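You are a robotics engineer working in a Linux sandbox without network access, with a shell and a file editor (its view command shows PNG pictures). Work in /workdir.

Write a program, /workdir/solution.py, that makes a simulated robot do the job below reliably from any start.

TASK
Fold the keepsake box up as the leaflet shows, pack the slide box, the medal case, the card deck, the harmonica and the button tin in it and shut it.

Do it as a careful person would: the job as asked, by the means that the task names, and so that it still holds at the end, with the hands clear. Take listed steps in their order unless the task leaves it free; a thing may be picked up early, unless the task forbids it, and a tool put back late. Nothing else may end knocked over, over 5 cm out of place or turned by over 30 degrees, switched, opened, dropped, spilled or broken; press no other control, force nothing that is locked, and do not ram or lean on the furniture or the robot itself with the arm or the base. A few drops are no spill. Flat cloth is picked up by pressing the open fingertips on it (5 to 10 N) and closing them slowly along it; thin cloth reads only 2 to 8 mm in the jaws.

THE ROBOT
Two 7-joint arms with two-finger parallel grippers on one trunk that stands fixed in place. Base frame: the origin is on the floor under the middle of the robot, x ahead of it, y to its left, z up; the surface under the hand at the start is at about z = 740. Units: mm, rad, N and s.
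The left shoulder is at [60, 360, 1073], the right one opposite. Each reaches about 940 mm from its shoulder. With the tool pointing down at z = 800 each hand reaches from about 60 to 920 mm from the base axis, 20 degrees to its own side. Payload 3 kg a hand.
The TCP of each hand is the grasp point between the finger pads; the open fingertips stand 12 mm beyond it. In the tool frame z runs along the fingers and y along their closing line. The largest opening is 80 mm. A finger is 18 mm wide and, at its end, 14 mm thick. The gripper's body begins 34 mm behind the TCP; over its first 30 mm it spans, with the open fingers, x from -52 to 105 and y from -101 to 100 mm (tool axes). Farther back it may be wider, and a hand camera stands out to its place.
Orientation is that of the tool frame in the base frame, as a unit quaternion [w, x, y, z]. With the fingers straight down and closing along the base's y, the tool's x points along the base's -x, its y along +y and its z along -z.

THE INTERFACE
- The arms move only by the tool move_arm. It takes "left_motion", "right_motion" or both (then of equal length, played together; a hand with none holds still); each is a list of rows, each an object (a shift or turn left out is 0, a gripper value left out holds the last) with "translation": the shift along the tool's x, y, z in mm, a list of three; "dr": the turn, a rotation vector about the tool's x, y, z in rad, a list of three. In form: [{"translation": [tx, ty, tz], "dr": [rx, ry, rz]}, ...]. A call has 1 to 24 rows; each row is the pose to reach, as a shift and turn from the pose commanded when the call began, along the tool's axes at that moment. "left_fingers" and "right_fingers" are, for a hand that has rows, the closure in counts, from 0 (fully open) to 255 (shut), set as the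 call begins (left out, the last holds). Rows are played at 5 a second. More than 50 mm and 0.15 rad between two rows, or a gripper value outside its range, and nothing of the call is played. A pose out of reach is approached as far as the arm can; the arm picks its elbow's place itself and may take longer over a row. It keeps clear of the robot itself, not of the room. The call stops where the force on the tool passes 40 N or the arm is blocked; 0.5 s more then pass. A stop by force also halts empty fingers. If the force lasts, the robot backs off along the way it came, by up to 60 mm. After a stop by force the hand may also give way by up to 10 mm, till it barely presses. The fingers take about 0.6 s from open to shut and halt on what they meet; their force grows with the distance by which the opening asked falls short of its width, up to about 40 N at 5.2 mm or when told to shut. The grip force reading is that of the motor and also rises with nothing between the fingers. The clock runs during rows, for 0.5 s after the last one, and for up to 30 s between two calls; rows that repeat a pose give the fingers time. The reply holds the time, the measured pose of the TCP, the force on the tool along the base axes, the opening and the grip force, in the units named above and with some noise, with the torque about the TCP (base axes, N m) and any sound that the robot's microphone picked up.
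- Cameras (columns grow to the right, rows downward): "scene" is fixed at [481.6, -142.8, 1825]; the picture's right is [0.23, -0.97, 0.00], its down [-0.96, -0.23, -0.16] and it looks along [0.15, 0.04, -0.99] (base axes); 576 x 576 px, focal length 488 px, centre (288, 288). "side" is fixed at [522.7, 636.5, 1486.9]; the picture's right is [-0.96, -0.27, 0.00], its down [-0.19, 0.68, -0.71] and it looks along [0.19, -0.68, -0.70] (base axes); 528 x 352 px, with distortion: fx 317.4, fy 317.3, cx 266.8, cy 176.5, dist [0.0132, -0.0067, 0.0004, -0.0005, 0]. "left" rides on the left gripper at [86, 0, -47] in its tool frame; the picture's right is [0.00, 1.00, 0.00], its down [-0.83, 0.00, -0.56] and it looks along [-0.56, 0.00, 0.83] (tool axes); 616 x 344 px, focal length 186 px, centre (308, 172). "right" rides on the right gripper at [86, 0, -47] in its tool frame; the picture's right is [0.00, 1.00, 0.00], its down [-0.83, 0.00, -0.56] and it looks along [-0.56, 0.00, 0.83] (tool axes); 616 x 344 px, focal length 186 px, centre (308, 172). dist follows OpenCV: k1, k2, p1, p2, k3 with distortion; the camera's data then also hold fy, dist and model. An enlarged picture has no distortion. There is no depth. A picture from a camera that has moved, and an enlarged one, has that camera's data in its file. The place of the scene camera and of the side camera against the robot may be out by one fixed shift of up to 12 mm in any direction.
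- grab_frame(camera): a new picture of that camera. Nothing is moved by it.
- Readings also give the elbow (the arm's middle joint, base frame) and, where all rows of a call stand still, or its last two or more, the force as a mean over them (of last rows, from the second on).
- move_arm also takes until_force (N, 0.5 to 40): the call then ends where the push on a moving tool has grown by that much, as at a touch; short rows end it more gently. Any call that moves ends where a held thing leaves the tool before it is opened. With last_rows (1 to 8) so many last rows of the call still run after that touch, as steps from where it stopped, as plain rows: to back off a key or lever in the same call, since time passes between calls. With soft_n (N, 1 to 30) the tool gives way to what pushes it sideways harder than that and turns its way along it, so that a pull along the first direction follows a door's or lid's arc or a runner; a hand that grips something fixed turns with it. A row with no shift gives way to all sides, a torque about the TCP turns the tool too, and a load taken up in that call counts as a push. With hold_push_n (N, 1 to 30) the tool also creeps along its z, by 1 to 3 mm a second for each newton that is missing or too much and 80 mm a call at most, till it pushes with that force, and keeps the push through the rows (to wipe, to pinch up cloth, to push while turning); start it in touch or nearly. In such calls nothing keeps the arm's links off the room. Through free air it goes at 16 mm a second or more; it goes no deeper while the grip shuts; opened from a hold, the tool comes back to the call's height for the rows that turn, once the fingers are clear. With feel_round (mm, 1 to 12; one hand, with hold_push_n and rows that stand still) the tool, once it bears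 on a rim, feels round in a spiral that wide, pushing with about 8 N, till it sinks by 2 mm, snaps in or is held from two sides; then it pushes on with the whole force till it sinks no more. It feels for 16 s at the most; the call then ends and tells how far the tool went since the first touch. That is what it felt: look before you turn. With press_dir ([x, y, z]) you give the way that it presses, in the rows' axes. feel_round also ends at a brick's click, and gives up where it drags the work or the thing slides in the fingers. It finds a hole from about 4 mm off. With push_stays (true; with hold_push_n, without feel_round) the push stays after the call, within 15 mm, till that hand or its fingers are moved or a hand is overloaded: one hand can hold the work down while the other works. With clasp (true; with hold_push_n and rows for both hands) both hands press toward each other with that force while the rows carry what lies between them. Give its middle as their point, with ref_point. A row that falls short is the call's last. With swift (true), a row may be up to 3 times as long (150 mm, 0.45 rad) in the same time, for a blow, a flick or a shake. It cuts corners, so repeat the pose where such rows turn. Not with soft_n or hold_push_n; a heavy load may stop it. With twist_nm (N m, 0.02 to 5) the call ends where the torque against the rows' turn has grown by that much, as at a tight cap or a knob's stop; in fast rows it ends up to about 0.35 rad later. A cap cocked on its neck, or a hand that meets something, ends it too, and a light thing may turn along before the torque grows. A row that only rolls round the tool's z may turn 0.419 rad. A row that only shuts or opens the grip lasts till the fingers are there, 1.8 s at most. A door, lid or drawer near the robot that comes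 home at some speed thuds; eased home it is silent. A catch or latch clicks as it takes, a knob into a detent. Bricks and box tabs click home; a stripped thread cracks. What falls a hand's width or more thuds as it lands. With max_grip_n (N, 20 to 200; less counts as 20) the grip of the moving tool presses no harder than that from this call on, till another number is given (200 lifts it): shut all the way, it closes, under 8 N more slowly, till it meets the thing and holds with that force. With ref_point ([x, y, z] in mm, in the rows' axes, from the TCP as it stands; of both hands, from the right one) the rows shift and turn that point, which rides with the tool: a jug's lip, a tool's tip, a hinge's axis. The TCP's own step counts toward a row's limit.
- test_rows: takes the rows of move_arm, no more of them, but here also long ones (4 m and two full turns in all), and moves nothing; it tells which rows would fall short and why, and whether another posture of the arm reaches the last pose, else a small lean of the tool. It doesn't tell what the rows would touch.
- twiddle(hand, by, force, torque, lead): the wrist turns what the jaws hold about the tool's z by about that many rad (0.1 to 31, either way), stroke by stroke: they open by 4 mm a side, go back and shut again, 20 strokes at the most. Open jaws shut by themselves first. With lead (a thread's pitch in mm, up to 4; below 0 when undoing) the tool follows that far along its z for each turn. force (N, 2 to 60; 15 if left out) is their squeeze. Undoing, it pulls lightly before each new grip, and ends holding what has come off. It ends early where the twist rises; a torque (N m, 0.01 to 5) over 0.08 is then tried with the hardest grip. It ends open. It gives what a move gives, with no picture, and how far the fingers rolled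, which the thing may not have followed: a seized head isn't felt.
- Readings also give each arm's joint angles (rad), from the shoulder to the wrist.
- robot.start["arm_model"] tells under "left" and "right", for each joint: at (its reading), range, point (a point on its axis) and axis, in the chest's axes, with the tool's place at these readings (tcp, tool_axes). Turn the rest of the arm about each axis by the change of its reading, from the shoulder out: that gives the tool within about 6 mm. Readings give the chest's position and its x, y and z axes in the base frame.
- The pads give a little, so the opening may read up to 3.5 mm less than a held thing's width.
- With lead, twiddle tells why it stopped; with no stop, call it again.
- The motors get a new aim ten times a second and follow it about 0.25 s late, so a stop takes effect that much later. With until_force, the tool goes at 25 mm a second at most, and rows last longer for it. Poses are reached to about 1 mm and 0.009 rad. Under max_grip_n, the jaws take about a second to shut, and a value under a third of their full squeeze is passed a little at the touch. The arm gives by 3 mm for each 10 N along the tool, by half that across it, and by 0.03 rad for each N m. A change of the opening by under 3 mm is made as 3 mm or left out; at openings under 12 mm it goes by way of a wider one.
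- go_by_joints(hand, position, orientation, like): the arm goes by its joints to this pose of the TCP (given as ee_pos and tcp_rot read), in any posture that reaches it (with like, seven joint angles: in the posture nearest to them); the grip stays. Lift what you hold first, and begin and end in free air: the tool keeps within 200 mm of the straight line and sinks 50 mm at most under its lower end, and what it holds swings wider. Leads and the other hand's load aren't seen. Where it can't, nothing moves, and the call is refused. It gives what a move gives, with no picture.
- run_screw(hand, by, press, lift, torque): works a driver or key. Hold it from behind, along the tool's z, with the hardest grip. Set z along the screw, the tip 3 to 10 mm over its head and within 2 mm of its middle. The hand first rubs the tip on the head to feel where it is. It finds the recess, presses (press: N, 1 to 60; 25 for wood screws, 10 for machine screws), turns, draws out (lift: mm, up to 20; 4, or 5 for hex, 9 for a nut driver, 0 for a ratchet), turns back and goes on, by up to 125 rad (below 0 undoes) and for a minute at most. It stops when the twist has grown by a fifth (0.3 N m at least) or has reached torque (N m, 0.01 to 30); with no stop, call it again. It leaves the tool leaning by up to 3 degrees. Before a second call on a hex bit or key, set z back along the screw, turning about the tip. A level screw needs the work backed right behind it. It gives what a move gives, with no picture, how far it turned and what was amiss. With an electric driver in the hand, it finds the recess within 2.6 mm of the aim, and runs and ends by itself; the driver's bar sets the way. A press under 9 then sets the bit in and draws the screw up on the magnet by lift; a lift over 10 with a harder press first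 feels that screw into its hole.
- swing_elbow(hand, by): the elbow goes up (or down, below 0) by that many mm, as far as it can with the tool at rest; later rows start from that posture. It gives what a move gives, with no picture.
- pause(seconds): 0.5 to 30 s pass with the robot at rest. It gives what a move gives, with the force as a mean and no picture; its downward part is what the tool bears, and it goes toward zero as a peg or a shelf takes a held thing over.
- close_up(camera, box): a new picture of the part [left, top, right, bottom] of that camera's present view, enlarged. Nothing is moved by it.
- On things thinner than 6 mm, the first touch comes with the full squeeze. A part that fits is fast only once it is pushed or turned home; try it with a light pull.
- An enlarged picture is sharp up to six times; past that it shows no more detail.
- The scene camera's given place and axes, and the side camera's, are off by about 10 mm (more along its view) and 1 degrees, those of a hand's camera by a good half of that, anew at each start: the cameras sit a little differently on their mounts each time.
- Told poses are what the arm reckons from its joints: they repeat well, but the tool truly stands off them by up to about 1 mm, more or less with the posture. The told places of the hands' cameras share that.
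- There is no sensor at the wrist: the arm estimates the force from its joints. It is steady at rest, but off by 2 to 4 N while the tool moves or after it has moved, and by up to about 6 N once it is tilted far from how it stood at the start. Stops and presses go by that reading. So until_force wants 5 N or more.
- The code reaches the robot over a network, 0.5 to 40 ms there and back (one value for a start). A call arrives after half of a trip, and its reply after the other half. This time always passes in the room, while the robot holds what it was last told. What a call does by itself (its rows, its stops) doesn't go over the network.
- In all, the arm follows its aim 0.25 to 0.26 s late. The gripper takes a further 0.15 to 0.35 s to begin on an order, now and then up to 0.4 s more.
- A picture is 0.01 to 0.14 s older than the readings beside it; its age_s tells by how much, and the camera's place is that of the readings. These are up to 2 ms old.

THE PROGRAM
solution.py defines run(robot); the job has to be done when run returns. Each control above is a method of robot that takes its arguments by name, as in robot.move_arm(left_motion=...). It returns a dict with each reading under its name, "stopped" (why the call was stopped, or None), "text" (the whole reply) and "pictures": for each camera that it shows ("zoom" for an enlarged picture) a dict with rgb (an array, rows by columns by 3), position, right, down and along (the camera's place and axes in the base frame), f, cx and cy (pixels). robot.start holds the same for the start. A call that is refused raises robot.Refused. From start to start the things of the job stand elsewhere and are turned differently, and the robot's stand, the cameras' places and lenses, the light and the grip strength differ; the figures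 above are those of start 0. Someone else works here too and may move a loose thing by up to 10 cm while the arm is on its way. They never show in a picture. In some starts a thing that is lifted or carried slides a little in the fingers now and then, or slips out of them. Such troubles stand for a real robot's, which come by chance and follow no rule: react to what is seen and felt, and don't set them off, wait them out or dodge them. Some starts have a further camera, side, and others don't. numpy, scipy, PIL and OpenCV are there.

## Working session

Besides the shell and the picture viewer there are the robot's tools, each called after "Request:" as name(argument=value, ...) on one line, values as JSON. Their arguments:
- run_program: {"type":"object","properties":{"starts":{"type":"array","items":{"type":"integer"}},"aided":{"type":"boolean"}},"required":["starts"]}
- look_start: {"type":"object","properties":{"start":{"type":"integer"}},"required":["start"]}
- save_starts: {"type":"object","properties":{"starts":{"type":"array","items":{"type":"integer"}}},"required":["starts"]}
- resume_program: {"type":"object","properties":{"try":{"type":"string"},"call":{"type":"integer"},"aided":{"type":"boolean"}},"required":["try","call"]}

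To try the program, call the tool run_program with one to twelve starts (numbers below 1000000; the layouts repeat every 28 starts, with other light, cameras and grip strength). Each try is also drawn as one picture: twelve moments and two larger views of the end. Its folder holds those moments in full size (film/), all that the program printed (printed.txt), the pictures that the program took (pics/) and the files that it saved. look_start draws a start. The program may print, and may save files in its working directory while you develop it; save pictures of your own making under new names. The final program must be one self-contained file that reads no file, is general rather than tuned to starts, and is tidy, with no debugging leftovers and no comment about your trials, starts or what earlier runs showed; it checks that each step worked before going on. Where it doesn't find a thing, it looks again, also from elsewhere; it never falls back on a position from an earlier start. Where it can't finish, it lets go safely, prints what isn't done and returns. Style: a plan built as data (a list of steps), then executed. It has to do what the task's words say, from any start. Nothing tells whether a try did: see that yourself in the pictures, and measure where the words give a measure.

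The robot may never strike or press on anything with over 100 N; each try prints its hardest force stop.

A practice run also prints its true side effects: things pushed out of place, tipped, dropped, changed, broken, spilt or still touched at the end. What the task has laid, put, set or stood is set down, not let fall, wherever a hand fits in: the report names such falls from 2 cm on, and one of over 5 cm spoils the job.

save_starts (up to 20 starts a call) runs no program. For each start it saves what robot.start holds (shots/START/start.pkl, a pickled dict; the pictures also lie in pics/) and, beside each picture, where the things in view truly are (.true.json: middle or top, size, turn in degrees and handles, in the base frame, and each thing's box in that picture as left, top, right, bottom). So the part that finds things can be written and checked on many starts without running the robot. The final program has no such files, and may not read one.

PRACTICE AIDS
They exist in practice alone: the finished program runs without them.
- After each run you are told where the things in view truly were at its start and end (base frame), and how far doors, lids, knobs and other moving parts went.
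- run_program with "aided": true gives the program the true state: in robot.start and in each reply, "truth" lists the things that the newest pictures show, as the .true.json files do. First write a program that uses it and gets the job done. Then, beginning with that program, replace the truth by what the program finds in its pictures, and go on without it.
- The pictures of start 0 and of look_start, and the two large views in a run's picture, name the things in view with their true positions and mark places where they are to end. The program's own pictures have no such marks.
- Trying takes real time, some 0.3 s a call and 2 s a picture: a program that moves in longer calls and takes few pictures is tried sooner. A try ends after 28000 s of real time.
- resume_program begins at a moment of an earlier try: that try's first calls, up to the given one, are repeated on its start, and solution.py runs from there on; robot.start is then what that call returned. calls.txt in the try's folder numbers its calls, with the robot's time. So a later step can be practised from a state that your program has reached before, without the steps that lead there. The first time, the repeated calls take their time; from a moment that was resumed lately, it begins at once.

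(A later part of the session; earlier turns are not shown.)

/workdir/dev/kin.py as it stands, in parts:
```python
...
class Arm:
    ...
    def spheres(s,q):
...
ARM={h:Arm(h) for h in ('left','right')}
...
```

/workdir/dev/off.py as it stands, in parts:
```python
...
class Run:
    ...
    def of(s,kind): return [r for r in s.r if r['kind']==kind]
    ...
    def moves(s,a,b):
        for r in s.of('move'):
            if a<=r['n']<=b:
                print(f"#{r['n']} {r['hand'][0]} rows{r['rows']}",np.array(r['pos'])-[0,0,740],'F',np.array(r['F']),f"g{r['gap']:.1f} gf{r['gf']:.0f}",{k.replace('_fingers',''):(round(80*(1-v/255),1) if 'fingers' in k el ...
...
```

View /workdir/tmp/m.png

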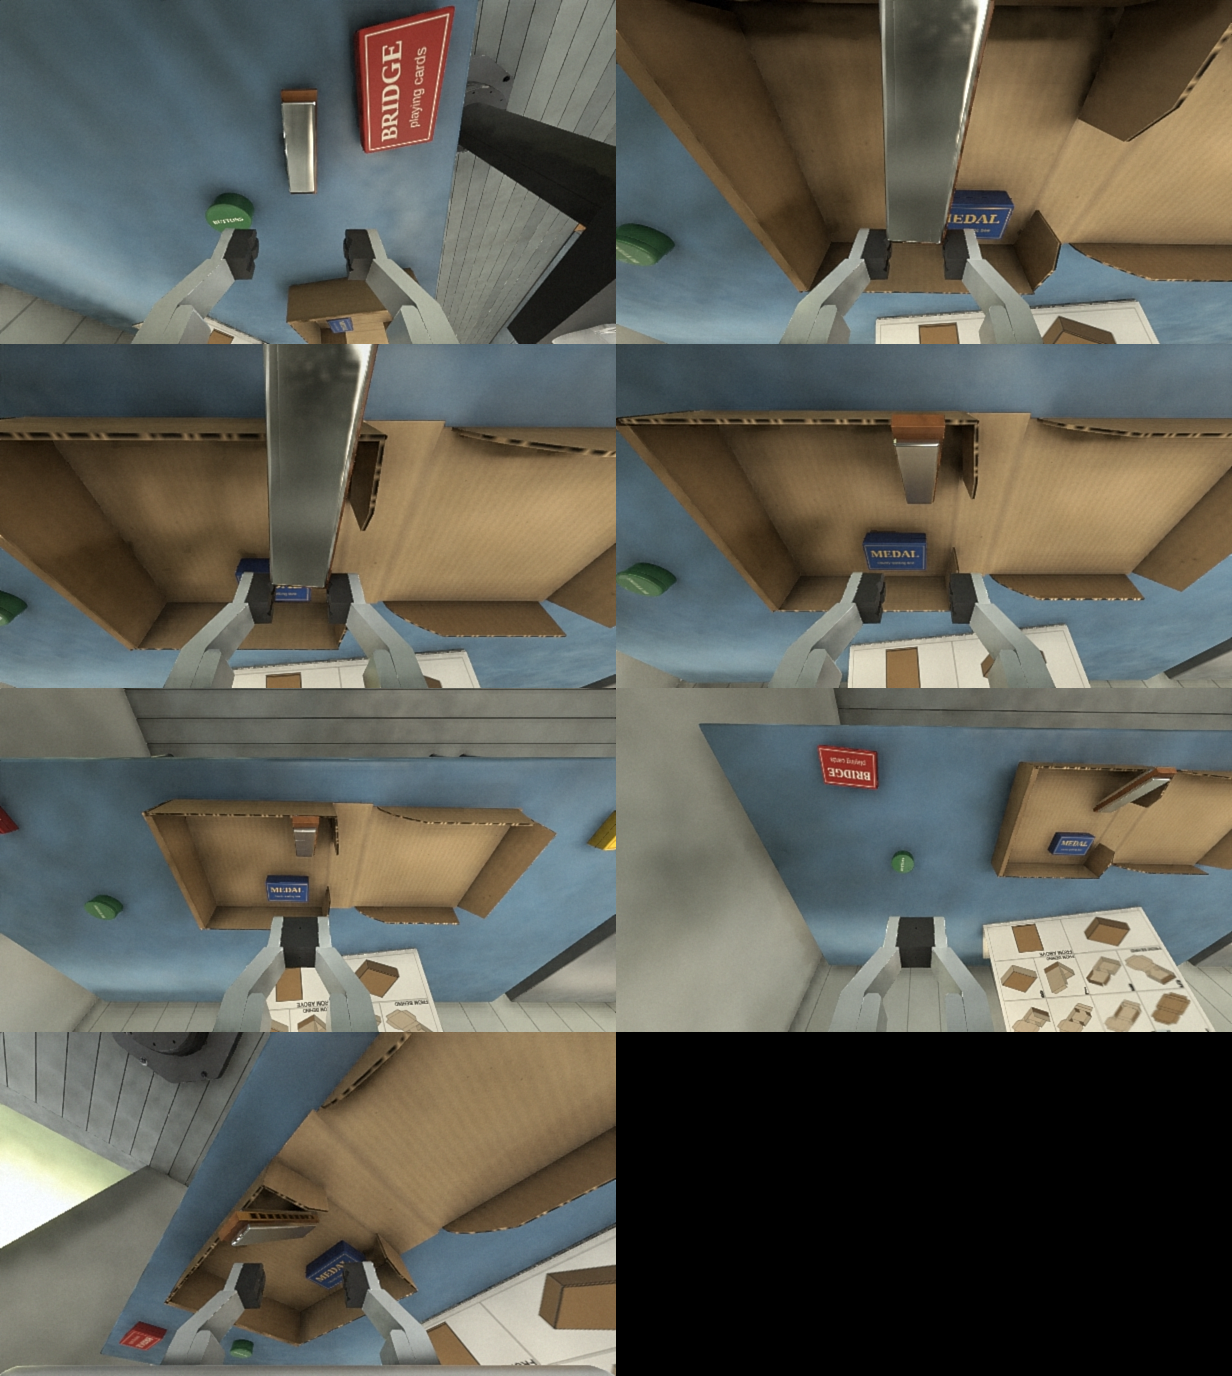

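```bash
cd /workdir && awk -F'[# ]' '$2>=1215 && $2<=1260' runs/090_start3/log.txt | cut -c1-250; awk -F'[# ]' '$2>=1105 && $2<=1160' runs/090_start6/log.txt | cut -c1-250; cd dev; python3 -c "
from off import *
R=Run('090_start3'); R.moves(1225,1262)
for r in R.of('move'):
    if 1232<=r['n']<=1235: print(r['q'], r['stopped'])
R=Run('090_start6'); R.moves(1112,1146)
"
```

```text
#1218 1603s   measure ok [0.92] 0.0s at 613 -32 -1.4 err 0.5 -1.9 0.6 | FW=91/89 WT=92/90 IW=90/89 BW=21/nan LID=2/nan FL=58/nan NS=90/90 nfe=87/90 nbe=87/86 NW=95/nan FS=92/90 ffe=87/90 fbe=83/86 FWg=96/nan
#1227 1617s   measure ok [0.87, 0.88, 0.88] 0.2s at 620 -208 0.1 err 0.6 -2.4 0.1 | FW=92/89 WT=92/90 IW=90/90 BW=21/nan LID=2/nan FL=58/nan NS=90/90 nfe=87/90 nbe=87/86 NW=95/nan FS=92/90 ffe=87/90 fbe=83/86 FWg=97/nan
#1227 1617s STEP 24 raise the back wall and the lid (real 2042)
#1230 1620s   measure ok [0.99] 0.1s at 621 -209 0.4 err 1.6 -2.8 0.4 | FW=92/89 WT=92/90 IW=90/90 BW=20/23 LID=3/-2 FL=57/nan NS=89/90 nfe=87/90 nbe=87/86 NW=95/94 FS=92/nan ffe=87/nan fbe=83/nan FWg=97/nan
#1234 1634s   STOP move_arm stopped in row 6 (right hand): the arm was blocked (forearm on something outside); the commande | T 621 -212 0 WT=90 BW=86 LID=9 FL=45 NS=90 nbe=89 NW=94 fbe=89 FWg=96
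#1234 1634s   extra {'the right forearm leant on something, up to 14 N': ''}
#1234 1634s  > let_go
#1237 1641s  < let_go T 621 -212 0 FW=89 WT=90 IW=90 FL=53 NS=90 nfe=90 nbe=86 NW=94 ffe=90
#1240 1644s   measure ok [0.96] 0.1s at 622 -214 0.6 err 1.3 -2.0 0.6 | FW=92/89 WT=92/90 IW=90/90 BW=13/17 LID=2/-3 FL=57/nan NS=88/90 nfe=87/90 nbe=87/86 NW=95/94 FS=93/nan ffe=87/nan fbe=83/nan FWg=97/nan
#1252 1674s   measure ok [0.85, 0.85, 0.84] 0.3s at 623 -223 0.5 err -0.4 -3.0 -0.5 | FW=91/nan WT=92/90 IW=90/nan BW=87/86 LID=6/6 FL=46/49 NS=89/90 nfe=86/nan nbe=87/89 NW=95/94 FS=92/nan ffe=86/nan fbe=83/89 FWg=97/96
#1252 1674s STEP 25 bring the lid down and tuck its flap in (real 2137)
#1105 1478s   STOP move_arm stopped in row 13 (right hand): the force on the tool changed by as much as was asked; the comm | T 592 -20 3 FW=89 WT=90 IW=89 NS=90 nfe=90 nbe=82 FS=90 fbe=87
#1107 1481s  < lower True T 592 -20 3 FW=89 WT=90 IW=89 NS=90 nfe=90 nbe=82 FS=90 fbe=87
#1109 1482s   sight button tin ok [552.1   2.1 -90. ] err [  0.1   1.1 -59. ] [0.75]
#1109 1482s STEP 22 crease the back wall (real 1958)
#1114 1488s   measure ok [0.99, 0.77, 0.72] 0.2s at 594 -21 2.9 err 1.9 -1.3 -0.1 | FW=90/nan WT=92/nan IW=90/nan BW=-1/0 LID=1/-0 FL=54/57 NS=88/90 nfe=83/90 nbe=88/82 NW=96/96 FS=93/nan ffe=83/nan fbe=85/87 FWg=100/99
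#1114 1488s  > hold_down right -44.1 -41.4 21.0
#1118 1494s   measure ok [0.97] 0.0s at 593 -20 2.9 err 1.3 -0.1 -0.1 | FW=89/89 WT=92/90 IW=90/89 FL=54/nan NS=90/90 nfe=84/90 nbe=88/82 NW=96/nan FS=93/90 ffe=85/90 fbe=85/87 FWg=101/nan
#1120 1497s   STOP move_arm stopped in row 1 (right hand): the force on the tool passed its limit at 40 N (the readings are | T 592 -20 3 FW=89 WT=90 IW=89 NS=90 nfe=90 nbe=82 FS=90 ffe=90
#1120 1497s  > let_go
#1123 1502s  < let_go T 592 -20 3 FW=89 WT=90 IW=89 FL=57 nfe=90 nbe=82 NW=96 FWg=99
#1126 1505s   measure ok [1.0, 0.62, 0.73] 0.3s at 594 -21 2.9 err 1.5 -1.2 -0.1 | FW=91/nan WT=92/nan IW=90/nan BW=-1/0 LID=1/-0 FL=54/57 NS=89/90 nfe=83/90 nbe=88/82 NW=96/96 FS=94/nan ffe=85/nan fbe=85/87 FWg=100/99
#1126 1505s  > hold_down right -44.2 -41.1 21.0
#1130 1510s   measure ok [0.98] 0.0s at 593 -20 2.9 err 1.3 -0.0 -0.1 | FW=89/89 WT=92/90 IW=90/89 FL=54/nan NS=90/90 nfe=84/90 nbe=88/82 NW=96/nan FS=93/90 ffe=85/90 fbe=85/87 FWg=101/nan
#1132 1513s   STOP move_arm stopped in row 1 (right hand): the force on the tool passed its limit at 40 N (the readings are | T 592 -20 3 FW=89 WT=90 IW=89 NS=90 nfe=90 nbe=82 FS=90 ffe=90
#1132 1513s  > let_go
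#1135 1518s  < let_go T 592 -20 3 FW=89 WT=90 IW=89 FL=57 nfe=90 nbe=82 NW=96 FWg=99
#1138 1521s   measure ok [1.0, 0.62, 0.72] 0.2s at 594 -21 2.9 err 1.7 -1.0 -0.1 | FW=90/nan WT=92/nan IW=90/nan BW=-1/0 LID=1/-0 FL=54/57 NS=88/90 nfe=83/90 nbe=88/82 NW=96/96 FS=92/nan ffe=85/nan fbe=85/87 FWg=100/99
#1138 1521s  > hold_down right -44.4 -41.3 21.0
#1142 1527s   measure ok [0.99] 0.0s at 594 -20 2.9 err 1.6 0.0 -0.1 | FW=89/89 WT=92/90 IW=90/89 FL=54/nan NS=90/90 nfe=85/90 nbe=88/82 NW=96/nan FS=92/90 ffe=86/90 fbe=85/87 FWg=100/nan
#1148 1532s  < hold_down T 592 -20 3 FW=89 WT=90 IW=89 NS=90 nfe=90 nbe=82 FS=90 ffe=90
#1151 1535s   measure ok [1.0] 0.0s at 594 -21 3.1 err 1.7 -1.0 0.1 | FW=89/89 WT=92/90 IW=90/89 FL=55/57 NS=90/90 nfe=85/90 nbe=88/nan NW=96/96 FS=93/90 ffe=86/90 fbe=85/nan FWg=100/nan
#1225 r rows1 [ 620.5 -308.3  129.2] F [-1.   1.4  0.6] g36.2 gf0 {} T 619 -206 0 FW=89 WT=90 IW=90 NS=90 nfe=90 nbe=86 FS=90 ffe=90 fbe=86 
#1228 r rows8 [ 419.1 -148.9  272.3] F [-1.7  0.9 -0.4] g50.2 gf0 {'right': 49.9} T 619 -206 0 FW=89 WT=90 IW=90 BW=23 LID=-2 NS=90 nfe=90 nbe=86 NW=94 
#1231 r rows11 [588.6 130.2 128.9] F [-3.1  1.8  1.9] g50.2 gf0 {} T 619 -206 0 BW=23 LID=-2 FL=56 NS=90 nbe=86 NW=94 FS=90 fbe=86 FWg=96 
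#1232 r rows6 [588.1 129.9 128.9] F [-1.3  2.4  1.1] g2.9 gf20 {'max_grip_n': 20, 'right': 0.0} T 620 -209 0 BW=23 LID=-1 FL=73 NS=90 nbe=86 NW=94 FS=90 fbe=86 FWg=96 
#1233 r rows24 [589.8 -81.2 275. ] F [-1.3  3.8 -0.8] g2.9 gf20 {} T 621 -211 0 BW=73 LID=9 FL=49 NS=90 nbe=88 NW=94 FS=90 fbe=89 FWg=96 
#1234 r rows6 [ 590.  -144.8  274.4] F [-2.3  2.6 -0.2] g2.9 gf20 {} T 621 -212 0 WT=90 BW=86 LID=9 FL=45 NS=90 nbe=89 NW=94 fbe=89 FWg=96 STOP
#1235 l rows4 [350.  409.7 229.5] F [-0.8 -0.9 -3.3] g79.7 gf0 {'max_grip_n': 200, 'left': 80.0} T 621 -212 0 WT=90 BW=86 LID=9 FL=45 NS=90 nbe=89 NW=94 fbe=89 FWg=96 
#1236 r rows4 [ 589.8 -144.4  274.4] F [-2.4  2.   0.4] g80.1 gf0 {'max_grip_n': 200, 'right': 80.0} T 621 -212 0 WT=90 IW=90 BW=17 LID=-3 NS=90 nbe=86 NW=94 FS=90 fbe=87 
#1237 r rows0 [ 350.2 -409.8  229.8] F [-1.9  3.  -0.8] g80.1 gf0 {'joints': 1} T 621 -212 0 FW=89 WT=90 IW=90 FL=53 NS=90 nfe=90 nbe=86 NW=94 ffe=90 
#1238 r rows7 [ 420.3 -150.4  273.7] F [-1.4  2.8  0.8] g50.0 gf0 {'right': 49.9} T 621 -212 0 FW=89 WT=90 IW=90 BW=17 LID=-3 NS=90 nfe=90 nbe=86 NW=94 
#1241 r rows11 [589.1 140.5  95.6] F [-3.2  1.6  0.3] g50.0 gf0 {} T 621 -212 0 BW=17 LID=-3 FL=53 NS=90 nbe=86 NW=94 FS=90 fbe=87 FWg=96 
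#1242 r rows6 [588.2 139.9  94.9] F [-1.   3.1  0.2] g2.9 gf20 {'max_grip_n': 20, 'right': 0.0} T 621 -211 0 BW=19 LID=-3 FL=70 NS=90 nbe=86 NW=94 FS=90 fbe=86 FWg=96 
#1243 r rows24 [590.2   7.3 247.3] F [-1.6  1.9 -3. ] g2.9 gf20 {} T 622 -204 0 BW=61 LID=3 FL=51 NS=90 nbe=88 NW=94 FS=90 fbe=88 FWg=96 
#1244 r rows14 [ 591.6 -149.9  273.8] F [-0.9  2.1 -0.4] g2.9 gf20 {} T 622 -209 1 tilt2 WT=90 BW=90 LID=7 FL=41 NS=90 nbe=90 NW=94 fbe=90 FWg=96 
#1245 l rows14 [554.1  19.7 128.3] F [-2.  -0.1 -1. ] g0.0 gf26 {'left': 0.0} T 623 -214 1 tilt2 WT=90 BW=89 LID=7 FL=42 NS=90 nbe=90 NW=94 fbe=90 FWg=96 
#1246 l rows11 [555.3 -96.1 109.8] F [-0.5  0.2 -2.9] g0.0 gf26 {} T 623 -217 1 tilt2 BW=88 LID=7 FL=43 NS=90 nbe=90 NW=94 FS=90 fbe=90 FWg=96 
#1248 r rows4 [ 592.1 -150.5  273.6] F [-1.7  3.8  0.3] g60.2 gf0 {'max_grip_n': 200, 'right': 59.9} T 623 -220 1 BW=86 LID=6 FL=49 NS=90 nbe=89 NW=94 FS=90 fbe=89 FWg=96 
#1249 r rows2 [ 592.  -193.1  309. ] F [-3.5  2.1  0.9] g80.1 gf0 {'right': 80.0} T 623 -220 1 BW=86 LID=6 FL=49 NS=90 nbe=89 NW=94 FS=90 fbe=89 FWg=96 
#1250 r rows7 [ 583.  -306.   271.7] F [-2.   3.1  2. ] g80.1 gf0 {} T 623 -220 1 WT=90 BW=86 LID=6 FL=49 NS=90 nbe=89 NW=94 fbe=89 FWg=96 
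#1253 r rows2 [ 583.3 -304.4  324.8] F [-1.6  3.3 -1.1] g80.1 gf0 {} T 623 -220 1 BW=86 LID=6 FL=49 NS=90 nbe=89 NW=94 FS=90 fbe=89 FWg=96 
#1254 r rows6 [ 656.1 -129.7  313.7] F [-0.7  2.5  0.1] g80.1 gf0 {} T 623 -220 1 BW=86 LID=6 FL=49 NS=90 nbe=89 NW=94 FS=90 fbe=89 FWg=96 
#1255 r rows12 [ 656.  -129.5  254.3] F [-1.8  2.4  1.1] g80.1 gf0 {'until_force': 9} T 623 -220 1 BW=86 LID=6 FL=49 NS=90 nbe=89 NW=94 FS=90 fbe=89 FWg=96 
#1256 r rows13 [ 657.2 -240.4  224.9] F [-1.6  5.8 -0.3] g80.1 gf0 {} T 623 -220 1 WT=90 BW=90 LID=30 FL=49 NS=90 nbe=90 NW=94 fbe=90 FWg=96 
#1257 l rows13 [650.4 -98.7  42.8] F [-0.9  2.5 -3.2] g0.0 gf26 {} T 623 -221 1 BW=90 LID=30 FL=49 NS=90 nbe=90 NW=94 FS=90 fbe=90 FWg=96 
#1258 r rows14 [ 657.4 -319.4  130.8] F [-2.1  2.5  2. ] g80.1 gf0 {} T 623 -221 1 FW=89 WT=90 IW=90 BW=90 LID=70 FL=49 nbe=90 ffe=90 fbe=90 
#1259 r rows4 [ 657.6 -292.4  125.2] F [-0.8 -0.1  0.3] g67.0 gf0 {'right': 66.8} T 623 -221 0 FW=89 WT=90 IW=90 BW=90 LID=70 FL=49 nbe=90 fbe=90 FWg=96 
#1260 r rows3 [ 657.4 -293.3  121.3] F [ 0.   2.2 -0.3] g67.2 gf0 {'right': 65.3} T 623 -221 0 FW=89 WT=90 IW=90 BW=90 LID=70 FL=49 nbe=90 ffe=90 fbe=90 
#1261 r rows3 [ 657.7 -292.7  118.1] F [-0.7  3.1  1.9] g62.1 gf1 {'right': 61.8} T 623 -221 0 FW=89 WT=90 IW=90 BW=90 LID=71 FL=57 nbe=90 ffe=90 fbe=90 
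#1262 r rows3 [ 657.2 -292.1  115.7] F [-1.6  0.6  0. ] g57.1 gf0 {'right': 56.8} T 623 -221 0 FW=89 WT=90 IW=90 BW=89 LID=72 FL=70 nbe=90 ffe=90 fbe=90 
{'left': [-0.164, -0.684, -0.009, 2.981, -0.003, 0.845, -0.169], 'right': [0.578, 0.681, 0.199, 1.703, -0.445, 0.55, 1.08]} None
{'left': [-0.164, -0.684, -0.009, 2.981, -0.003, 0.845, -0.169], 'right': [-0.897, 0.346, 1.393, 2.313, 0.716, 0.271, -0.166]} None
{'left': [-0.164, -0.684, -0.009, 2.981, -0.003, 0.845, -0.169], 'right': [-1.211, 0.534, 1.567, 2.384, 0.763, 0.304, -0.361]} stopped in row 6 (right hand): the arm was blocked (forearm on something outside); the commanded pose is now the measured one
{'left': [-0.164, -0.684, -0.009, 2.981, -0.003, 0.845, -0.169], 'right': [-1.211, 0.534, 1.569, 2.384, 0.763, 0.304, -0.361]} None
#1112 l rows5 [379.7 228.4 271.8] F [ 0.2  1.4 -0.6] g49.8 gf0 {'left': 49.9} T 592 -20 3 FL=57 NS=90 nfe=90 nbe=82 NW=96 fbe=87 FWg=99 
#1115 l rows0 [350.1 409.6 229.7] F [-0.1 -0.6  1.7] g49.8 gf0 {'joints': 1} T 592 -20 3 FW=89 WT=90 IW=89 FL=57 nfe=90 nbe=82 NW=96 FWg=99 
#1116 r rows13 [555.8 -60.4 127.5] F [1.  0.2 1.8] g0.0 gf22 {'right': 0.0} T 592 -20 3 FW=89 WT=90 IW=89 NS=90 nfe=90 nbe=82 FS=90 ffe=90 fbe=87 
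#1119 r rows4 [553.3 -59.4  36.5] F [-0.1  0.   0.8] g0.0 gf22 {} T 592 -20 3 FW=89 WT=90 IW=89 NS=90 nfe=90 nbe=82 FS=90 ffe=90 
#1120 r rows1 [552.7 -60.1  35.1] F [-1.4  0.5  1.2] g0.0 gf0 {} T 592 -20 3 FW=89 WT=90 IW=89 NS=90 nfe=90 nbe=82 FS=90 ffe=90 STOP
#1121 l rows4 [350.1 409.9 229.8] F [-1.5  0.3  0.9] g79.8 gf0 {'max_grip_n': 200, 'left': 80.0} T 592 -20 3 FW=89 WT=90 IW=89 NS=90 nfe=90 nbe=82 FS=90 ffe=90 
#1122 r rows3 [551.7 -59.7 129.2] F [0.  0.8 0.5] g0.0 gf0 {} T 592 -20 3 FW=89 WT=90 IW=89 NS=90 nfe=90 nbe=82 FS=90 ffe=90 fbe=87 
#1123 r rows0 [ 349.7 -410.1  229.4] F [0.8 0.7 1. ] g0.0 gf0 {'joints': 1} T 592 -20 3 FW=89 WT=90 IW=89 FL=57 nfe=90 nbe=82 NW=96 FWg=99 
#1124 l rows5 [380.8 229.5 271.3] F [-1.8  1.4  0. ] g49.8 gf0 {'left': 49.9} T 592 -20 3 FL=57 NS=90 nfe=90 nbe=82 NW=96 fbe=87 FWg=99 
#1127 l rows0 [350.3 410.3 229.4] F [ 0.  -2.3  1.8] g49.8 gf0 {'joints': 1} T 592 -20 3 FW=89 WT=90 IW=89 FL=57 nfe=90 nbe=82 NW=96 FWg=99 
#1128 r rows13 [553.1 -60.2 126. ] F [0.5 1.5 2.7] g0.0 gf0 {'right': 0.0} T 592 -20 3 FW=89 WT=90 IW=89 NS=90 nfe=90 nbe=82 FS=90 ffe=90 fbe=87 
#1131 r rows4 [554.7 -59.5  37.1] F [1.8 0.2 1.5] g0.0 gf0 {} T 592 -20 3 FW=89 WT=90 IW=89 NS=90 nfe=90 nbe=82 FS=90 ffe=90 
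#1132 r rows1 [554.1 -60.1  34.9] F [0.8 1.7 0.9] g0.0 gf0 {} T 592 -20 3 FW=89 WT=90 IW=89 NS=90 nfe=90 nbe=82 FS=90 ffe=90 STOP
#1133 l rows4 [350.1 410.3 230.5] F [-0.7 -0.8  1.4] g79.8 gf0 {'max_grip_n': 200, 'left': 80.0} T 592 -20 3 FW=89 WT=90 IW=89 NS=90 nfe=90 nbe=82 FS=90 ffe=90 
#1134 r rows3 [554.1 -59.  129.7] F [-0.1  1.1  1.6] g0.0 gf0 {} T 592 -20 3 FW=89 WT=90 IW=89 NS=90 nfe=90 nbe=82 FS=90 ffe=90 fbe=87 
#1135 r rows0 [ 349.4 -410.   229.7] F [0.1 2.6 1.3] g0.0 gf0 {'joints': 1} T 592 -20 3 FW=89 WT=90 IW=89 FL=57 nfe=90 nbe=82 NW=96 FWg=99 
#1136 l rows5 [380.  228.9 272.5] F [-1.4  2.1  0.3] g49.8 gf0 {'left': 49.9} T 592 -20 3 FL=57 NS=90 nfe=90 nbe=82 NW=96 fbe=87 FWg=99 
#1139 l rows0 [350.1 410.3 229.6] F [-0.3 -0.4  0.2] g49.8 gf0 {'joints': 1} T 592 -20 3 FW=89 WT=90 IW=89 FL=57 nfe=90 nbe=82 NW=96 FWg=99 
#1140 r rows13 [553.3 -59.6 126.8] F [ 1.1 -0.7  2.9] g0.0 gf0 {'right': 0.0} T 592 -20 3 FW=89 WT=90 IW=89 NS=90 nfe=90 nbe=82 FS=90 ffe=90 fbe=87 
#1143 r rows4 [555.2 -60.2  36.9] F [ 0.6 -0.8  0.8] g0.0 gf0 {} T 592 -20 3 FW=89 WT=90 IW=89 NS=90 nfe=90 nbe=82 FS=90 ffe=90 
#1144 r rows1 [553.8 -59.8  34.3] F [ 1.4 -0.3  1. ] g0.0 gf0 {} T 592 -20 3 FW=89 WT=90 IW=89 NS=90 nfe=90 nbe=82 FS=90 ffe=90 
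#1145 r rows1 [553.8 -59.8  34.3] F [-1.2 -1.6  8.8] g0.0 gf0 {} T 592 -20 3 FW=89 WT=90 IW=89 NS=90 nfe=90 nbe=82 FS=90 ffe=90 
#1146 r rows1 [553.8 -59.8  34.2] F [-1.5 -2.3 15.3] g0.0 gf0 {} T 592 -20 3 FW=89 WT=90 IW=89 NS=90 nfe=90 nbe=82 FS=90 ffe=90 
```

```bash
cd /workdir/dev && cat > elbow.py <<'E'
from off import *
import kin
for d in sorted(sum((glob.glob(f'/workdir/runs/{a}_start*') for a in sys.argv[1:]),[])):
    rs=[]
    with open(d+'/rec.pkl','rb') as f:
        while True:
            try: rs.append(pickle.load(f))
            except EOFError: break
    step=None; out={}
    for r in rs:
        if r['kind']=='step': step=r['number']
        if r['kind']!='move': continue
        h=r['hand']; S=kin.ARM[h].spheres(np.array(r['q'][h])); s=1 if h=='left' else -1
        v=s*S[:,1]+S[:,3]; i=v.argmax()
        if v[i]>640 and v[i]>out.get((step,h),(0,))[0]: out[(step,h)]=(round(v[i]),r['n'],S[i,:3].round().tolist())
    print(os.path.basename(d),out)
E
python3 elbow.py 088 090; python3 -c "
from off import *
import kin
for r in Run('090_start3').of('move'):
    if 1231<=r['n']<=1258 and r['hand']=='right':
        S=kin.ARM['right'].spheres(np.array(r['q']['right'])); i=(-S[:,1]+S[:,3]).argmax(); print(r['n'],np.round(r['q']['right'],2).tolist(),S[i])
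"
```

```text
088_start0 {}
088_start10 {}
088_start11 {}
088_start12 {}
088_start13 {}
088_start28 {}
088_start36 {}
088_start5 {}
088_start7 {}
088_start9 {}
090_start0 {}
090_start1 {}
090_start2 {}
090_start3 {(17, 'left'): (666, 1066, [745.0, 636.0, 924.0])}
090_start4 {}
090_start40 {(24, 'left'): (668, 1189, [185.0, 603.0, 1259.0]), (25, 'left'): (647, 1208, [350.0, 585.0, 1251.0])}
090_start6 {}
090_start7 {}
090_start8 {}
090_start9 {}
1231 [0.58, 0.68, 0.2, 1.7, -0.44, 0.55, 1.08] [  60. -360. 1073.   65.]
1232 [0.58, 0.68, 0.2, 1.7, -0.44, 0.55, 1.08] [  60. -360. 1073.   65.]
1233 [-0.9, 0.35, 1.39, 2.31, 0.72, 0.27, -0.17] [ 220.86 -445.49 1348.67   65.  ]
1234 [-1.21, 0.53, 1.57, 2.38, 0.76, 0.3, -0.36] [ 208.93 -522.08 1319.43   65.  ]
1236 [-1.21, 0.54, 1.57, 2.38, 0.76, 0.3, -0.36] [ 209.27 -522.39 1319.02   65.  ]
1237 [0.02, -0.7, -0.23, 2.98, -0.2, 0.86, -0.02] [ 260.43 -476.7  1176.82   55.  ]
1238 [0.36, -0.33, 0.16, 2.58, 0.07, 0.89, 0.47] [  57.27 -399.36 1401.05   65.  ]
1241 [0.65, 0.8, 0.16, 1.55, -0.52, 0.72, 1.12] [  60. -360. 1073.   65.]
1242 [0.65, 0.79, 0.16, 1.55, -0.52, 0.72, 1.13] [  60. -360. 1073.   65.]
1243 [-0.05, 0.3, 0.66, 2.16, 0.14, 0.29, 0.47] [ 152.3  -364.78 1375.18   65.  ]
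1244 [-1.15, 0.25, 1.45, 2.33, 1.15, 0.52, -0.61] [ 185.27 -452.56 1364.41   65.  ]
1248 [-1.14, 0.26, 1.45, 2.33, 1.15, 0.53, -0.61] [ 186.25 -454.1  1363.49   65.  ]
1249 [-1.6, 0.22, 1.8, 2.34, 1.05, 0.66, -0.54] [ 148.45 -461.07 1374.89   65.  ]
1250 [-1.89, -0.01, 1.99, 2.22, 0.01, 0.91, 0.09] [ 148.38 -397.72 1389.14   65.  ]
1253 [-1.95, 0.12, 2.08, 2.15, -0.12, 1.05, 0.19] [ 134.45 -433.6  1386.4    65.  ]
1254 [-1.98, -0.48, 2.23, 1.67, 0.25, 1.22, 0.2] [  60. -360. 1073.   65.]
1255 [-2.0, -0.53, 2.27, 1.74, 0.3, 1.1, 0.18] [  60. -360. 1073.   65.]
1256 [-2.07, -0.49, 2.22, 1.92, 0.3, 0.96, 0.01] [  60. -360. 1073.   65.]
1258 [-2.24, -0.63, 2.31, 2.01, 0.42, 0.75, -0.16] [  60. -360. 1073.   65.]
```

View /workdir/runs/090_start3/film.png

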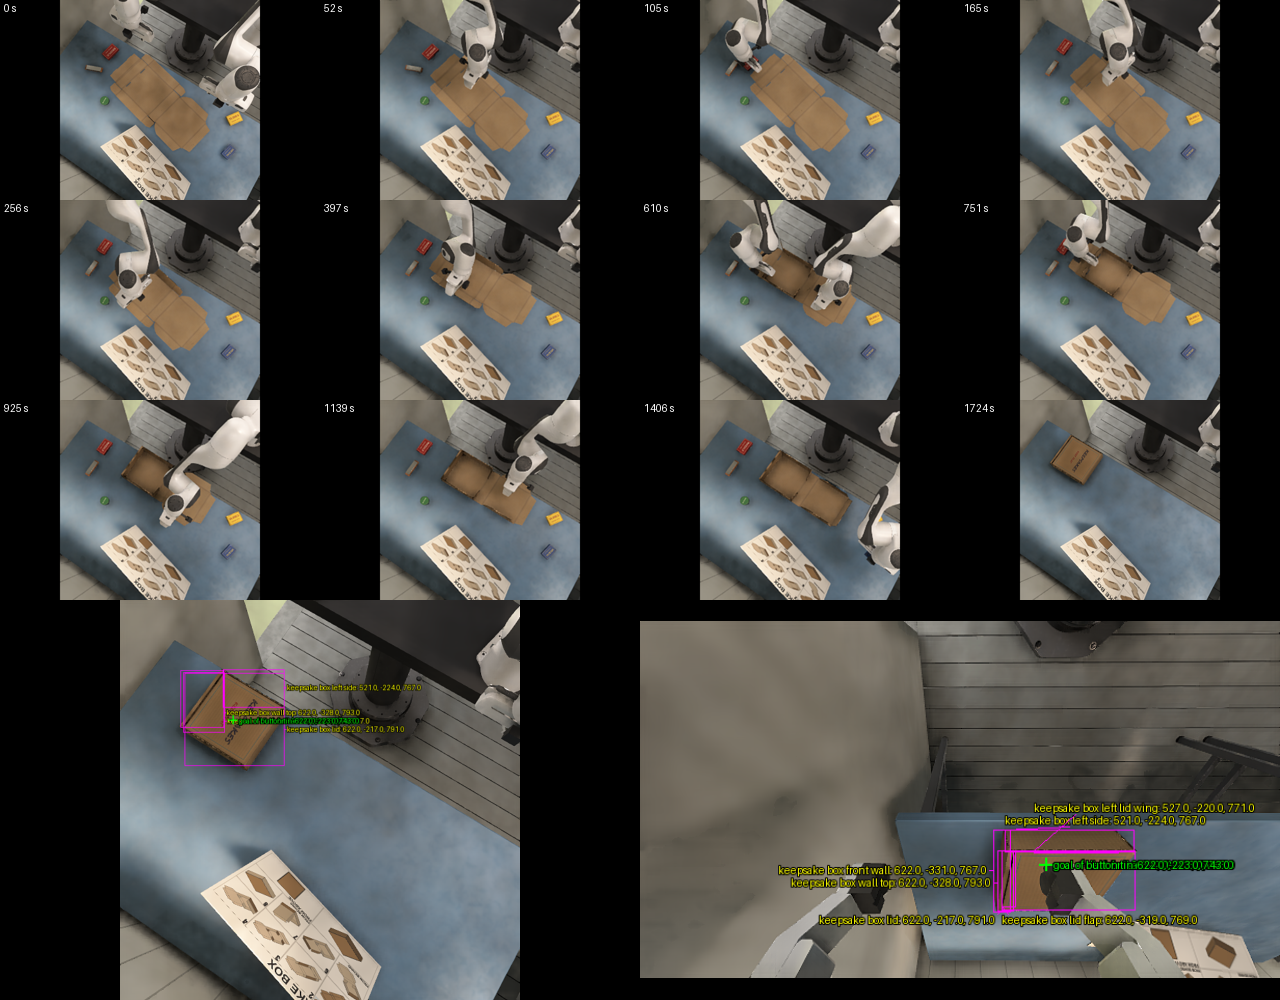

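```bash
cd /workdir/dev && sed -i 's/v\[i\]>640/v[i]>548/' elbow.py && python3 elbow.py 089 090 088; python3 -c "
import kin; print(kin.ARM['right'].lim)
from off import *
for name in ('090_start40','090_start0','090_start2'):
  R=Run(name); n0=[r['n'] for r in R.of('step') if r['number']==24][0]
  for r in R.of('move'):
    h='left' if name.endswith('40') else 'right'
    if n0<=r['n']<=n0+22 and r['hand']==h:
        S=kin.ARM[h].spheres(np.array(r['q'][h])); i=(abs(S[:,1])+S[:,3]).argmax(); print(r['n'],np.round(r['q'][h],2).tolist(),S[i],np.array(r['pos']))
"
```

```text
088_start0 {(4, 'left'): (592, 76, [531.0, 537.0, 968.0]), (5, 'left'): (588, 80, [525.0, 533.0, 1076.0]), (18, 'right'): (596, 1120, [624.0, -541.0, 1060.0])}
088_start10 {(19, 'left'): (575, 992, [557.0, 520.0, 989.0]), (20, 'right'): (609, 1011, [542.0, -579.0, 924.0])}
088_start11 {(4, 'left'): (588, 63, [602.0, 533.0, 967.0]), (5, 'left'): (587, 67, [602.0, 532.0, 1077.0]), (17, 'left'): (595, 996, [727.0, 540.0, 1056.0]), (19, 'left'): (578, 1065, [597.0, 523.0, 983.0]), (20, 'right'): (556, 1092, [708.0, -501.0, 1058.0]), (24, 'right'): (637, 1194, [278.0, -572.0, 1201.0]), (25, 'right'): (588, 1200, [289.0, -523.0, 1248.0])}
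088_start12 {(4, 'right'): (591, 86, [680.0, -561.0, 845.0]), (5, 'right'): (590, 92, [679.0, -560.0, 926.0]), (18, 'right'): (575, 1020, [531.0, -545.0, 850.0]), (20, 'right'): (592, 1061, [679.0, -562.0, 838.0]), (24, 'left'): (556, 1145, [265.0, 491.0, 1296.0])}
088_start13 {(17, 'left'): (594, 1008, [666.0, 539.0, 1026.0]), (19, 'left'): (585, 1056, [547.0, 530.0, 1058.0]), (21, 'right'): (563, 1113, [779.0, -533.0, 858.0])}
088_start28 {(4, 'left'): (595, 75, [532.0, 540.0, 968.0]), (5, 'left'): (587, 80, [527.0, 532.0, 1077.0]), (18, 'right'): (640, 1012, [655.0, -585.0, 1058.0]), (19, 'left'): (576, 1037, [520.0, 521.0, 991.0]), (20, 'right'): (572, 1059, [577.0, -552.0, 833.0]), (21, 'right'): (564, 1084, [833.0, -534.0, 827.0])}
088_start36 {(17, 'left'): (633, 1003, [617.0, 578.0, 967.0]), (24, 'right'): (632, 1177, [275.0, -567.0, 1214.0]), (25, 'right'): (582, 1183, [285.0, -517.0, 1257.0])}
088_start5 {(4, 'left'): (576, 74, [515.0, 546.0, 863.0]), (5, 'left'): (575, 80, [515.0, 545.0, 926.0]), (17, 'left'): (568, 1055, [584.0, 513.0, 990.0]), (19, 'left'): (577, 1113, [516.0, 547.0, 895.0]), (21, 'right'): (583, 1151, [606.0, -553.0, 857.0])}
088_start7 {(4, 'left'): (576, 74, [650.0, 546.0, 816.0]), (5, 'left'): (576, 79, [649.0, 546.0, 926.0]), (17, 'left'): (568, 1127, [731.0, 513.0, 946.0]), (19, 'left'): (579, 1215, [550.0, 524.0, 1058.0]), (24, 'right'): (579, 1329, [288.0, -514.0, 1256.0]), (25, 'right'): (555, 1338, [278.0, -490.0, 1284.0])}
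088_start9 {(4, 'left'): (579, 76, [582.0, 524.0, 967.0]), (5, 'left'): (579, 80, [582.0, 524.0, 1078.0]), (19, 'left'): (578, 1003, [579.0, 523.0, 990.0]), (20, 'right'): (605, 1022, [568.0, -575.0, 927.0]), (21, 'right'): (550, 1045, [736.0, -495.0, 967.0]), (24, 'right'): (562, 1117, [288.0, -497.0, 1269.0])}
089_start12 {(24, 'left'): (670, 1162, [186.0, 605.0, 1255.0]), (25, 'left'): (643, 1181, [354.0, 581.0, 1251.0]), (26, 'left'): (586, 1186, [283.0, 521.0, 1256.0])}
090_start0 {(4, 'left'): (596, 76, [532.0, 541.0, 968.0]), (5, 'left'): (588, 80, [527.0, 533.0, 1076.0]), (18, 'right'): (596, 1008, [625.0, -541.0, 990.0]), (19, 'left'): (577, 1027, [520.0, 522.0, 1057.0]), (20, 'right'): (571, 1049, [578.0, -551.0, 900.0]), (21, 'right'): (566, 1072, [835.0, -536.0, 830.0]), (24, 'right'): (629, 1156, [174.0, -564.0, 1307.0])}
090_start1 {(4, 'left'): (565, 61, [658.0, 510.0, 996.0]), (5, 'left'): (565, 67, [657.0, 510.0, 1077.0])}
090_start2 {(20, 'right'): (610, 1109, [545.0, -590.0, 901.0]), (24, 'right'): (581, 1204, [163.0, -516.0, 1345.0])}
090_start3 {(17, 'left'): (666, 1066, [745.0, 636.0, 924.0]), (19, 'left'): (596, 1110, [452.0, 541.0, 1060.0]), (24, 'right'): (587, 1236, [209.0, -522.0, 1319.0])}
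090_start4 {}
090_start40 {(4, 'right'): (590, 76, [665.0, -560.0, 836.0]), (5, 'right'): (590, 80, [664.0, -560.0, 944.0]), (18, 'right'): (571, 1029, [527.0, -541.0, 925.0]), (20, 'right'): (589, 1088, [665.0, -559.0, 838.0]), (24, 'left'): (668, 1189, [185.0, 603.0, 1259.0]), (25, 'left'): (647, 1208, [350.0, 585.0, 1251.0]), (26, 'left'): (590, 1213, [277.0, 525.0, 1260.0])}
090_start6 {(18, 'right'): (585, 1021, [592.0, -530.0, 1027.0]), (19, 'left'): (592, 1043, [553.0, 562.0, 875.0]), (20, 'right'): (564, 1070, [496.0, -509.0, 1059.0]), (24, 'right'): (609, 1189, [170.0, -544.0, 1324.0])}
090_start7 {(4, 'left'): (575, 64, [604.0, 545.0, 936.0]), (5, 'left'): (576, 67, [604.0, 546.0, 945.0]), (17, 'left'): (565, 977, [859.0, 535.0, 827.0]), (19, 'left'): (573, 1026, [505.0, 518.0, 1057.0]), (22, 'left'): (554, 1116, [285.0, 489.0, 1278.0])}
090_start8 {(17, 'left'): (636, 954, [617.0, 581.0, 968.0]), (24, 'right'): (625, 1122, [174.0, -560.0, 1310.0])}
090_start9 {(4, 'left'): (582, 75, [582.0, 527.0, 968.0]), (5, 'left'): (580, 80, [582.0, 525.0, 1077.0])}
[[-2.86  2.86]
 [-1.73  1.73]
 [-2.86  2.86]
 [ 0.1   3.04]
 [-2.86  2.86]
 [-0.58  3.12]
 [-3.65  2.08]]
1178 [0.1, -0.35, 0.44, 2.57, 0.18, 0.89, 0.39] [  43.7  371.9 1402.8   65. ] [ 418.5  147.2 1010.6]
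1181 [0.42, 0.72, 0.4, 1.66, -0.66, 0.66, 1.19] [  60.  360. 1073.   65.] [ 587.5 -129.4  871. ]
1182 [0.42, 0.72, 0.4, 1.66, -0.66, 0.66, 1.19] [  60.  360. 1073.   65.] [ 587.5 -130.2  871.4]
1183 [-0.99, 0.57, 1.44, 2.36, 0.01, 0.19, 0.35] [ 243.6  503.4 1307.3   65. ] [ 589.4   80.9 1014.7]
1184 [-1.23, 0.8, 1.53, 2.43, -0.02, 0.2, 0.21] [ 223.5  582.3 1254.7   65. ] [ 589.9  144.1 1013.9]
1188 [-1.23, 0.8, 1.53, 2.43, -0.02, 0.2, 0.21] [ 223.8  583.  1253.6   65. ] [ 589.9  144.4 1013.8]
1189 [-1.42, 0.82, 1.65, 2.43, -0.03, 0.34, 0.21] [ 185.   603.1 1258.5   65. ] [ 590.1  186.2 1049.1]
1190 [-1.41, 0.2, 1.56, 2.22, -0.26, 0.95, 0.3] [ 159.3  459.1 1372.1   65. ] [ 581.7  298.6 1012.2]
1193 [-1.63, 0.26, 1.82, 2.14, -0.3, 1.09, 0.33] [ 145.4  475.  1370.8   65. ] [ 581.2  298.7 1065. ]
1194 [-0.42, 0.54, 1.03, 1.64, -0.6, 1.33, 0.73] [ 208.8  425.6 1343.9   65. ] [ 655.1  122.6 1054.7]
1195 [-0.4, 0.6, 0.99, 1.71, -0.66, 1.23, 0.78] [ 225.2  430.1 1333.1   65. ] [654.9 122.5 994.6]
1196 [-0.66, 0.54, 1.01, 1.9, -0.67, 1.09, 0.65] [ 273.6  469.5 1300.1   65. ] [656.  234.3 965.1]
1198 [-0.68, 0.64, 0.86, 1.97, -0.84, 0.93, 0.65] [ 283.3  502.3 1270.6   65. ] [657.5 313.7 871. ]
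1199 [-0.57, 0.65, 0.82, 1.94, -0.89, 0.98, 0.73] [ 297.5  482.2 1267.6   65. ] [656.7 286.5 864.9]
1145 [0.27, -0.33, 0.26, 2.57, 0.1, 0.89, 0.45] [  54.2 -390.  1402.    65. ] [ 420.2 -148.8 1012. ]
1148 [0.54, 0.65, 0.22, 1.77, -0.38, 0.44, 1.03] [  60. -360. 1073.   65.] [586.7 126.2 872.7]
1149 [0.55, 0.65, 0.21, 1.78, -0.38, 0.43, 1.04] [  60. -360. 1073.   65.] [587.1 126.2 872.2]
1150 [-0.99, 0.46, 1.47, 2.35, 0.52, 0.22, -0.05] [ 230.5 -479.1 1329.7   65. ] [ 588.4  -84.9 1017.2]
1151 [-1.23, 0.65, 1.58, 2.41, 0.51, 0.25, -0.19] [ 214.7 -551.1 1293.8   65. ] [ 588.9 -145.9 1016.1]
1155 [-1.25, 0.66, 1.59, 2.41, 0.5, 0.26, -0.19] [ 212.1 -554.2 1292.8   65. ] [ 588.6 -148.5 1019. ]
1156 [-1.45, 0.62, 1.71, 2.42, 0.47, 0.38, -0.16] [ 173.6 -563.7 1307.    65. ] [ 589.3 -187.7 1049. ]
1157 [-1.69, 0.0, 1.81, 2.23, -0.0, 0.91, 0.11] [ 147.5 -401.8 1388.9   65. ] [ 580.4 -299.2 1011.1]
1160 [-1.77, 0.2, 1.93, 2.16, -0.21, 1.06, 0.26] [ 137.5 -455.7 1379.6   65. ] [ 579.9 -298.7 1065.2]
1161 [-1.9, -0.53, 2.13, 1.66, 0.33, 1.24, 0.14] [  60. -360. 1073.   65.] [ 654.2 -121.6 1054.1]
1162 [-1.91, -0.6, 2.16, 1.73, 0.4, 1.13, 0.11] [  60. -360. 1073.   65.] [ 654.6 -122.9  993.8]
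1163 [-2.0, -0.54, 2.13, 1.92, 0.39, 0.98, -0.07] [  60. -360. 1073.   65.] [ 658.2 -239.7  965. ]
1165 [-2.19, -0.68, 2.25, 1.99, 0.5, 0.78, -0.24] [  60. -360. 1073.   65.] [ 659.9 -318.7  869.7]
1166 [-2.27, -0.62, 2.4, 1.99, 0.24, 0.74, 0.0] [  60. -360. 1073.   65.] [ 659.4 -291.9  865. ]
1193 [0.32, -0.33, 0.21, 2.58, 0.09, 0.88, 0.46] [  55.8 -394.5 1401.6   65. ] [ 418.6 -147.9 1012.9]
1196 [0.58, 0.67, 0.18, 1.74, -0.38, 0.47, 1.04] [  60. -360. 1073.   65.] [590.2 128.3 867.4]
1197 [0.58, 0.67, 0.18, 1.74, -0.38, 0.47, 1.04] [  60. -360. 1073.   65.] [590.5 128.4 867.7]
1198 [-0.9, 0.34, 1.4, 2.31, 0.77, 0.28, -0.21] [ 218.9 -444.2 1350.2   65. ] [ 590.3  -83.5 1015.5]
1199 [-1.2, 0.48, 1.56, 2.37, 0.86, 0.33, -0.42] [ 205.1 -507.5 1330.6   65. ] [ 590.3 -143.4 1015.5]
1203 [-1.2, 0.48, 1.56, 2.37, 0.86, 0.33, -0.42] [ 206.1 -508.2 1329.6   65. ] [ 590.8 -143.7 1014.4]
1204 [-1.49, 0.43, 1.74, 2.38, 0.79, 0.48, -0.37] [ 163.3 -515.7 1345.5   65. ] [ 590.6 -186.3 1049.7]
1205 [-1.83, -0.0, 1.95, 2.23, 0.0, 0.92, 0.12] [ 148.  -399.4 1389.1   65. ] [ 581.  -298.7 1012.7]
1208 [-1.89, 0.14, 2.04, 2.16, -0.15, 1.05, 0.23] [ 135.3 -439.1 1384.8   65. ] [ 580.6 -298.2 1064.5]
1209 [-1.96, -0.5, 2.21, 1.65, 0.28, 1.23, 0.2] [  60. -360. 1073.   65.] [ 656.8 -123.8 1053. ]
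1210 [-1.98, -0.56, 2.25, 1.73, 0.33, 1.11, 0.18] [  60. -360. 1073.   65.] [ 656.7 -123.6  993.3]
1211 [-2.04, -0.51, 2.19, 1.91, 0.33, 0.97, 0.01] [  60. -360. 1073.   65.] [ 657.5 -233.   965.2]
1213 [-2.23, -0.64, 2.3, 2.0, 0.42, 0.76, -0.14] [  60. -360. 1073.   65.] [ 658.2 -313.1  870.3]
1214 [-2.18, -0.67, 2.31, 1.98, 0.34, 0.76, -0.02] [  60. -360. 1073.   65.] [ 657.7 -286.7  864.9]
```

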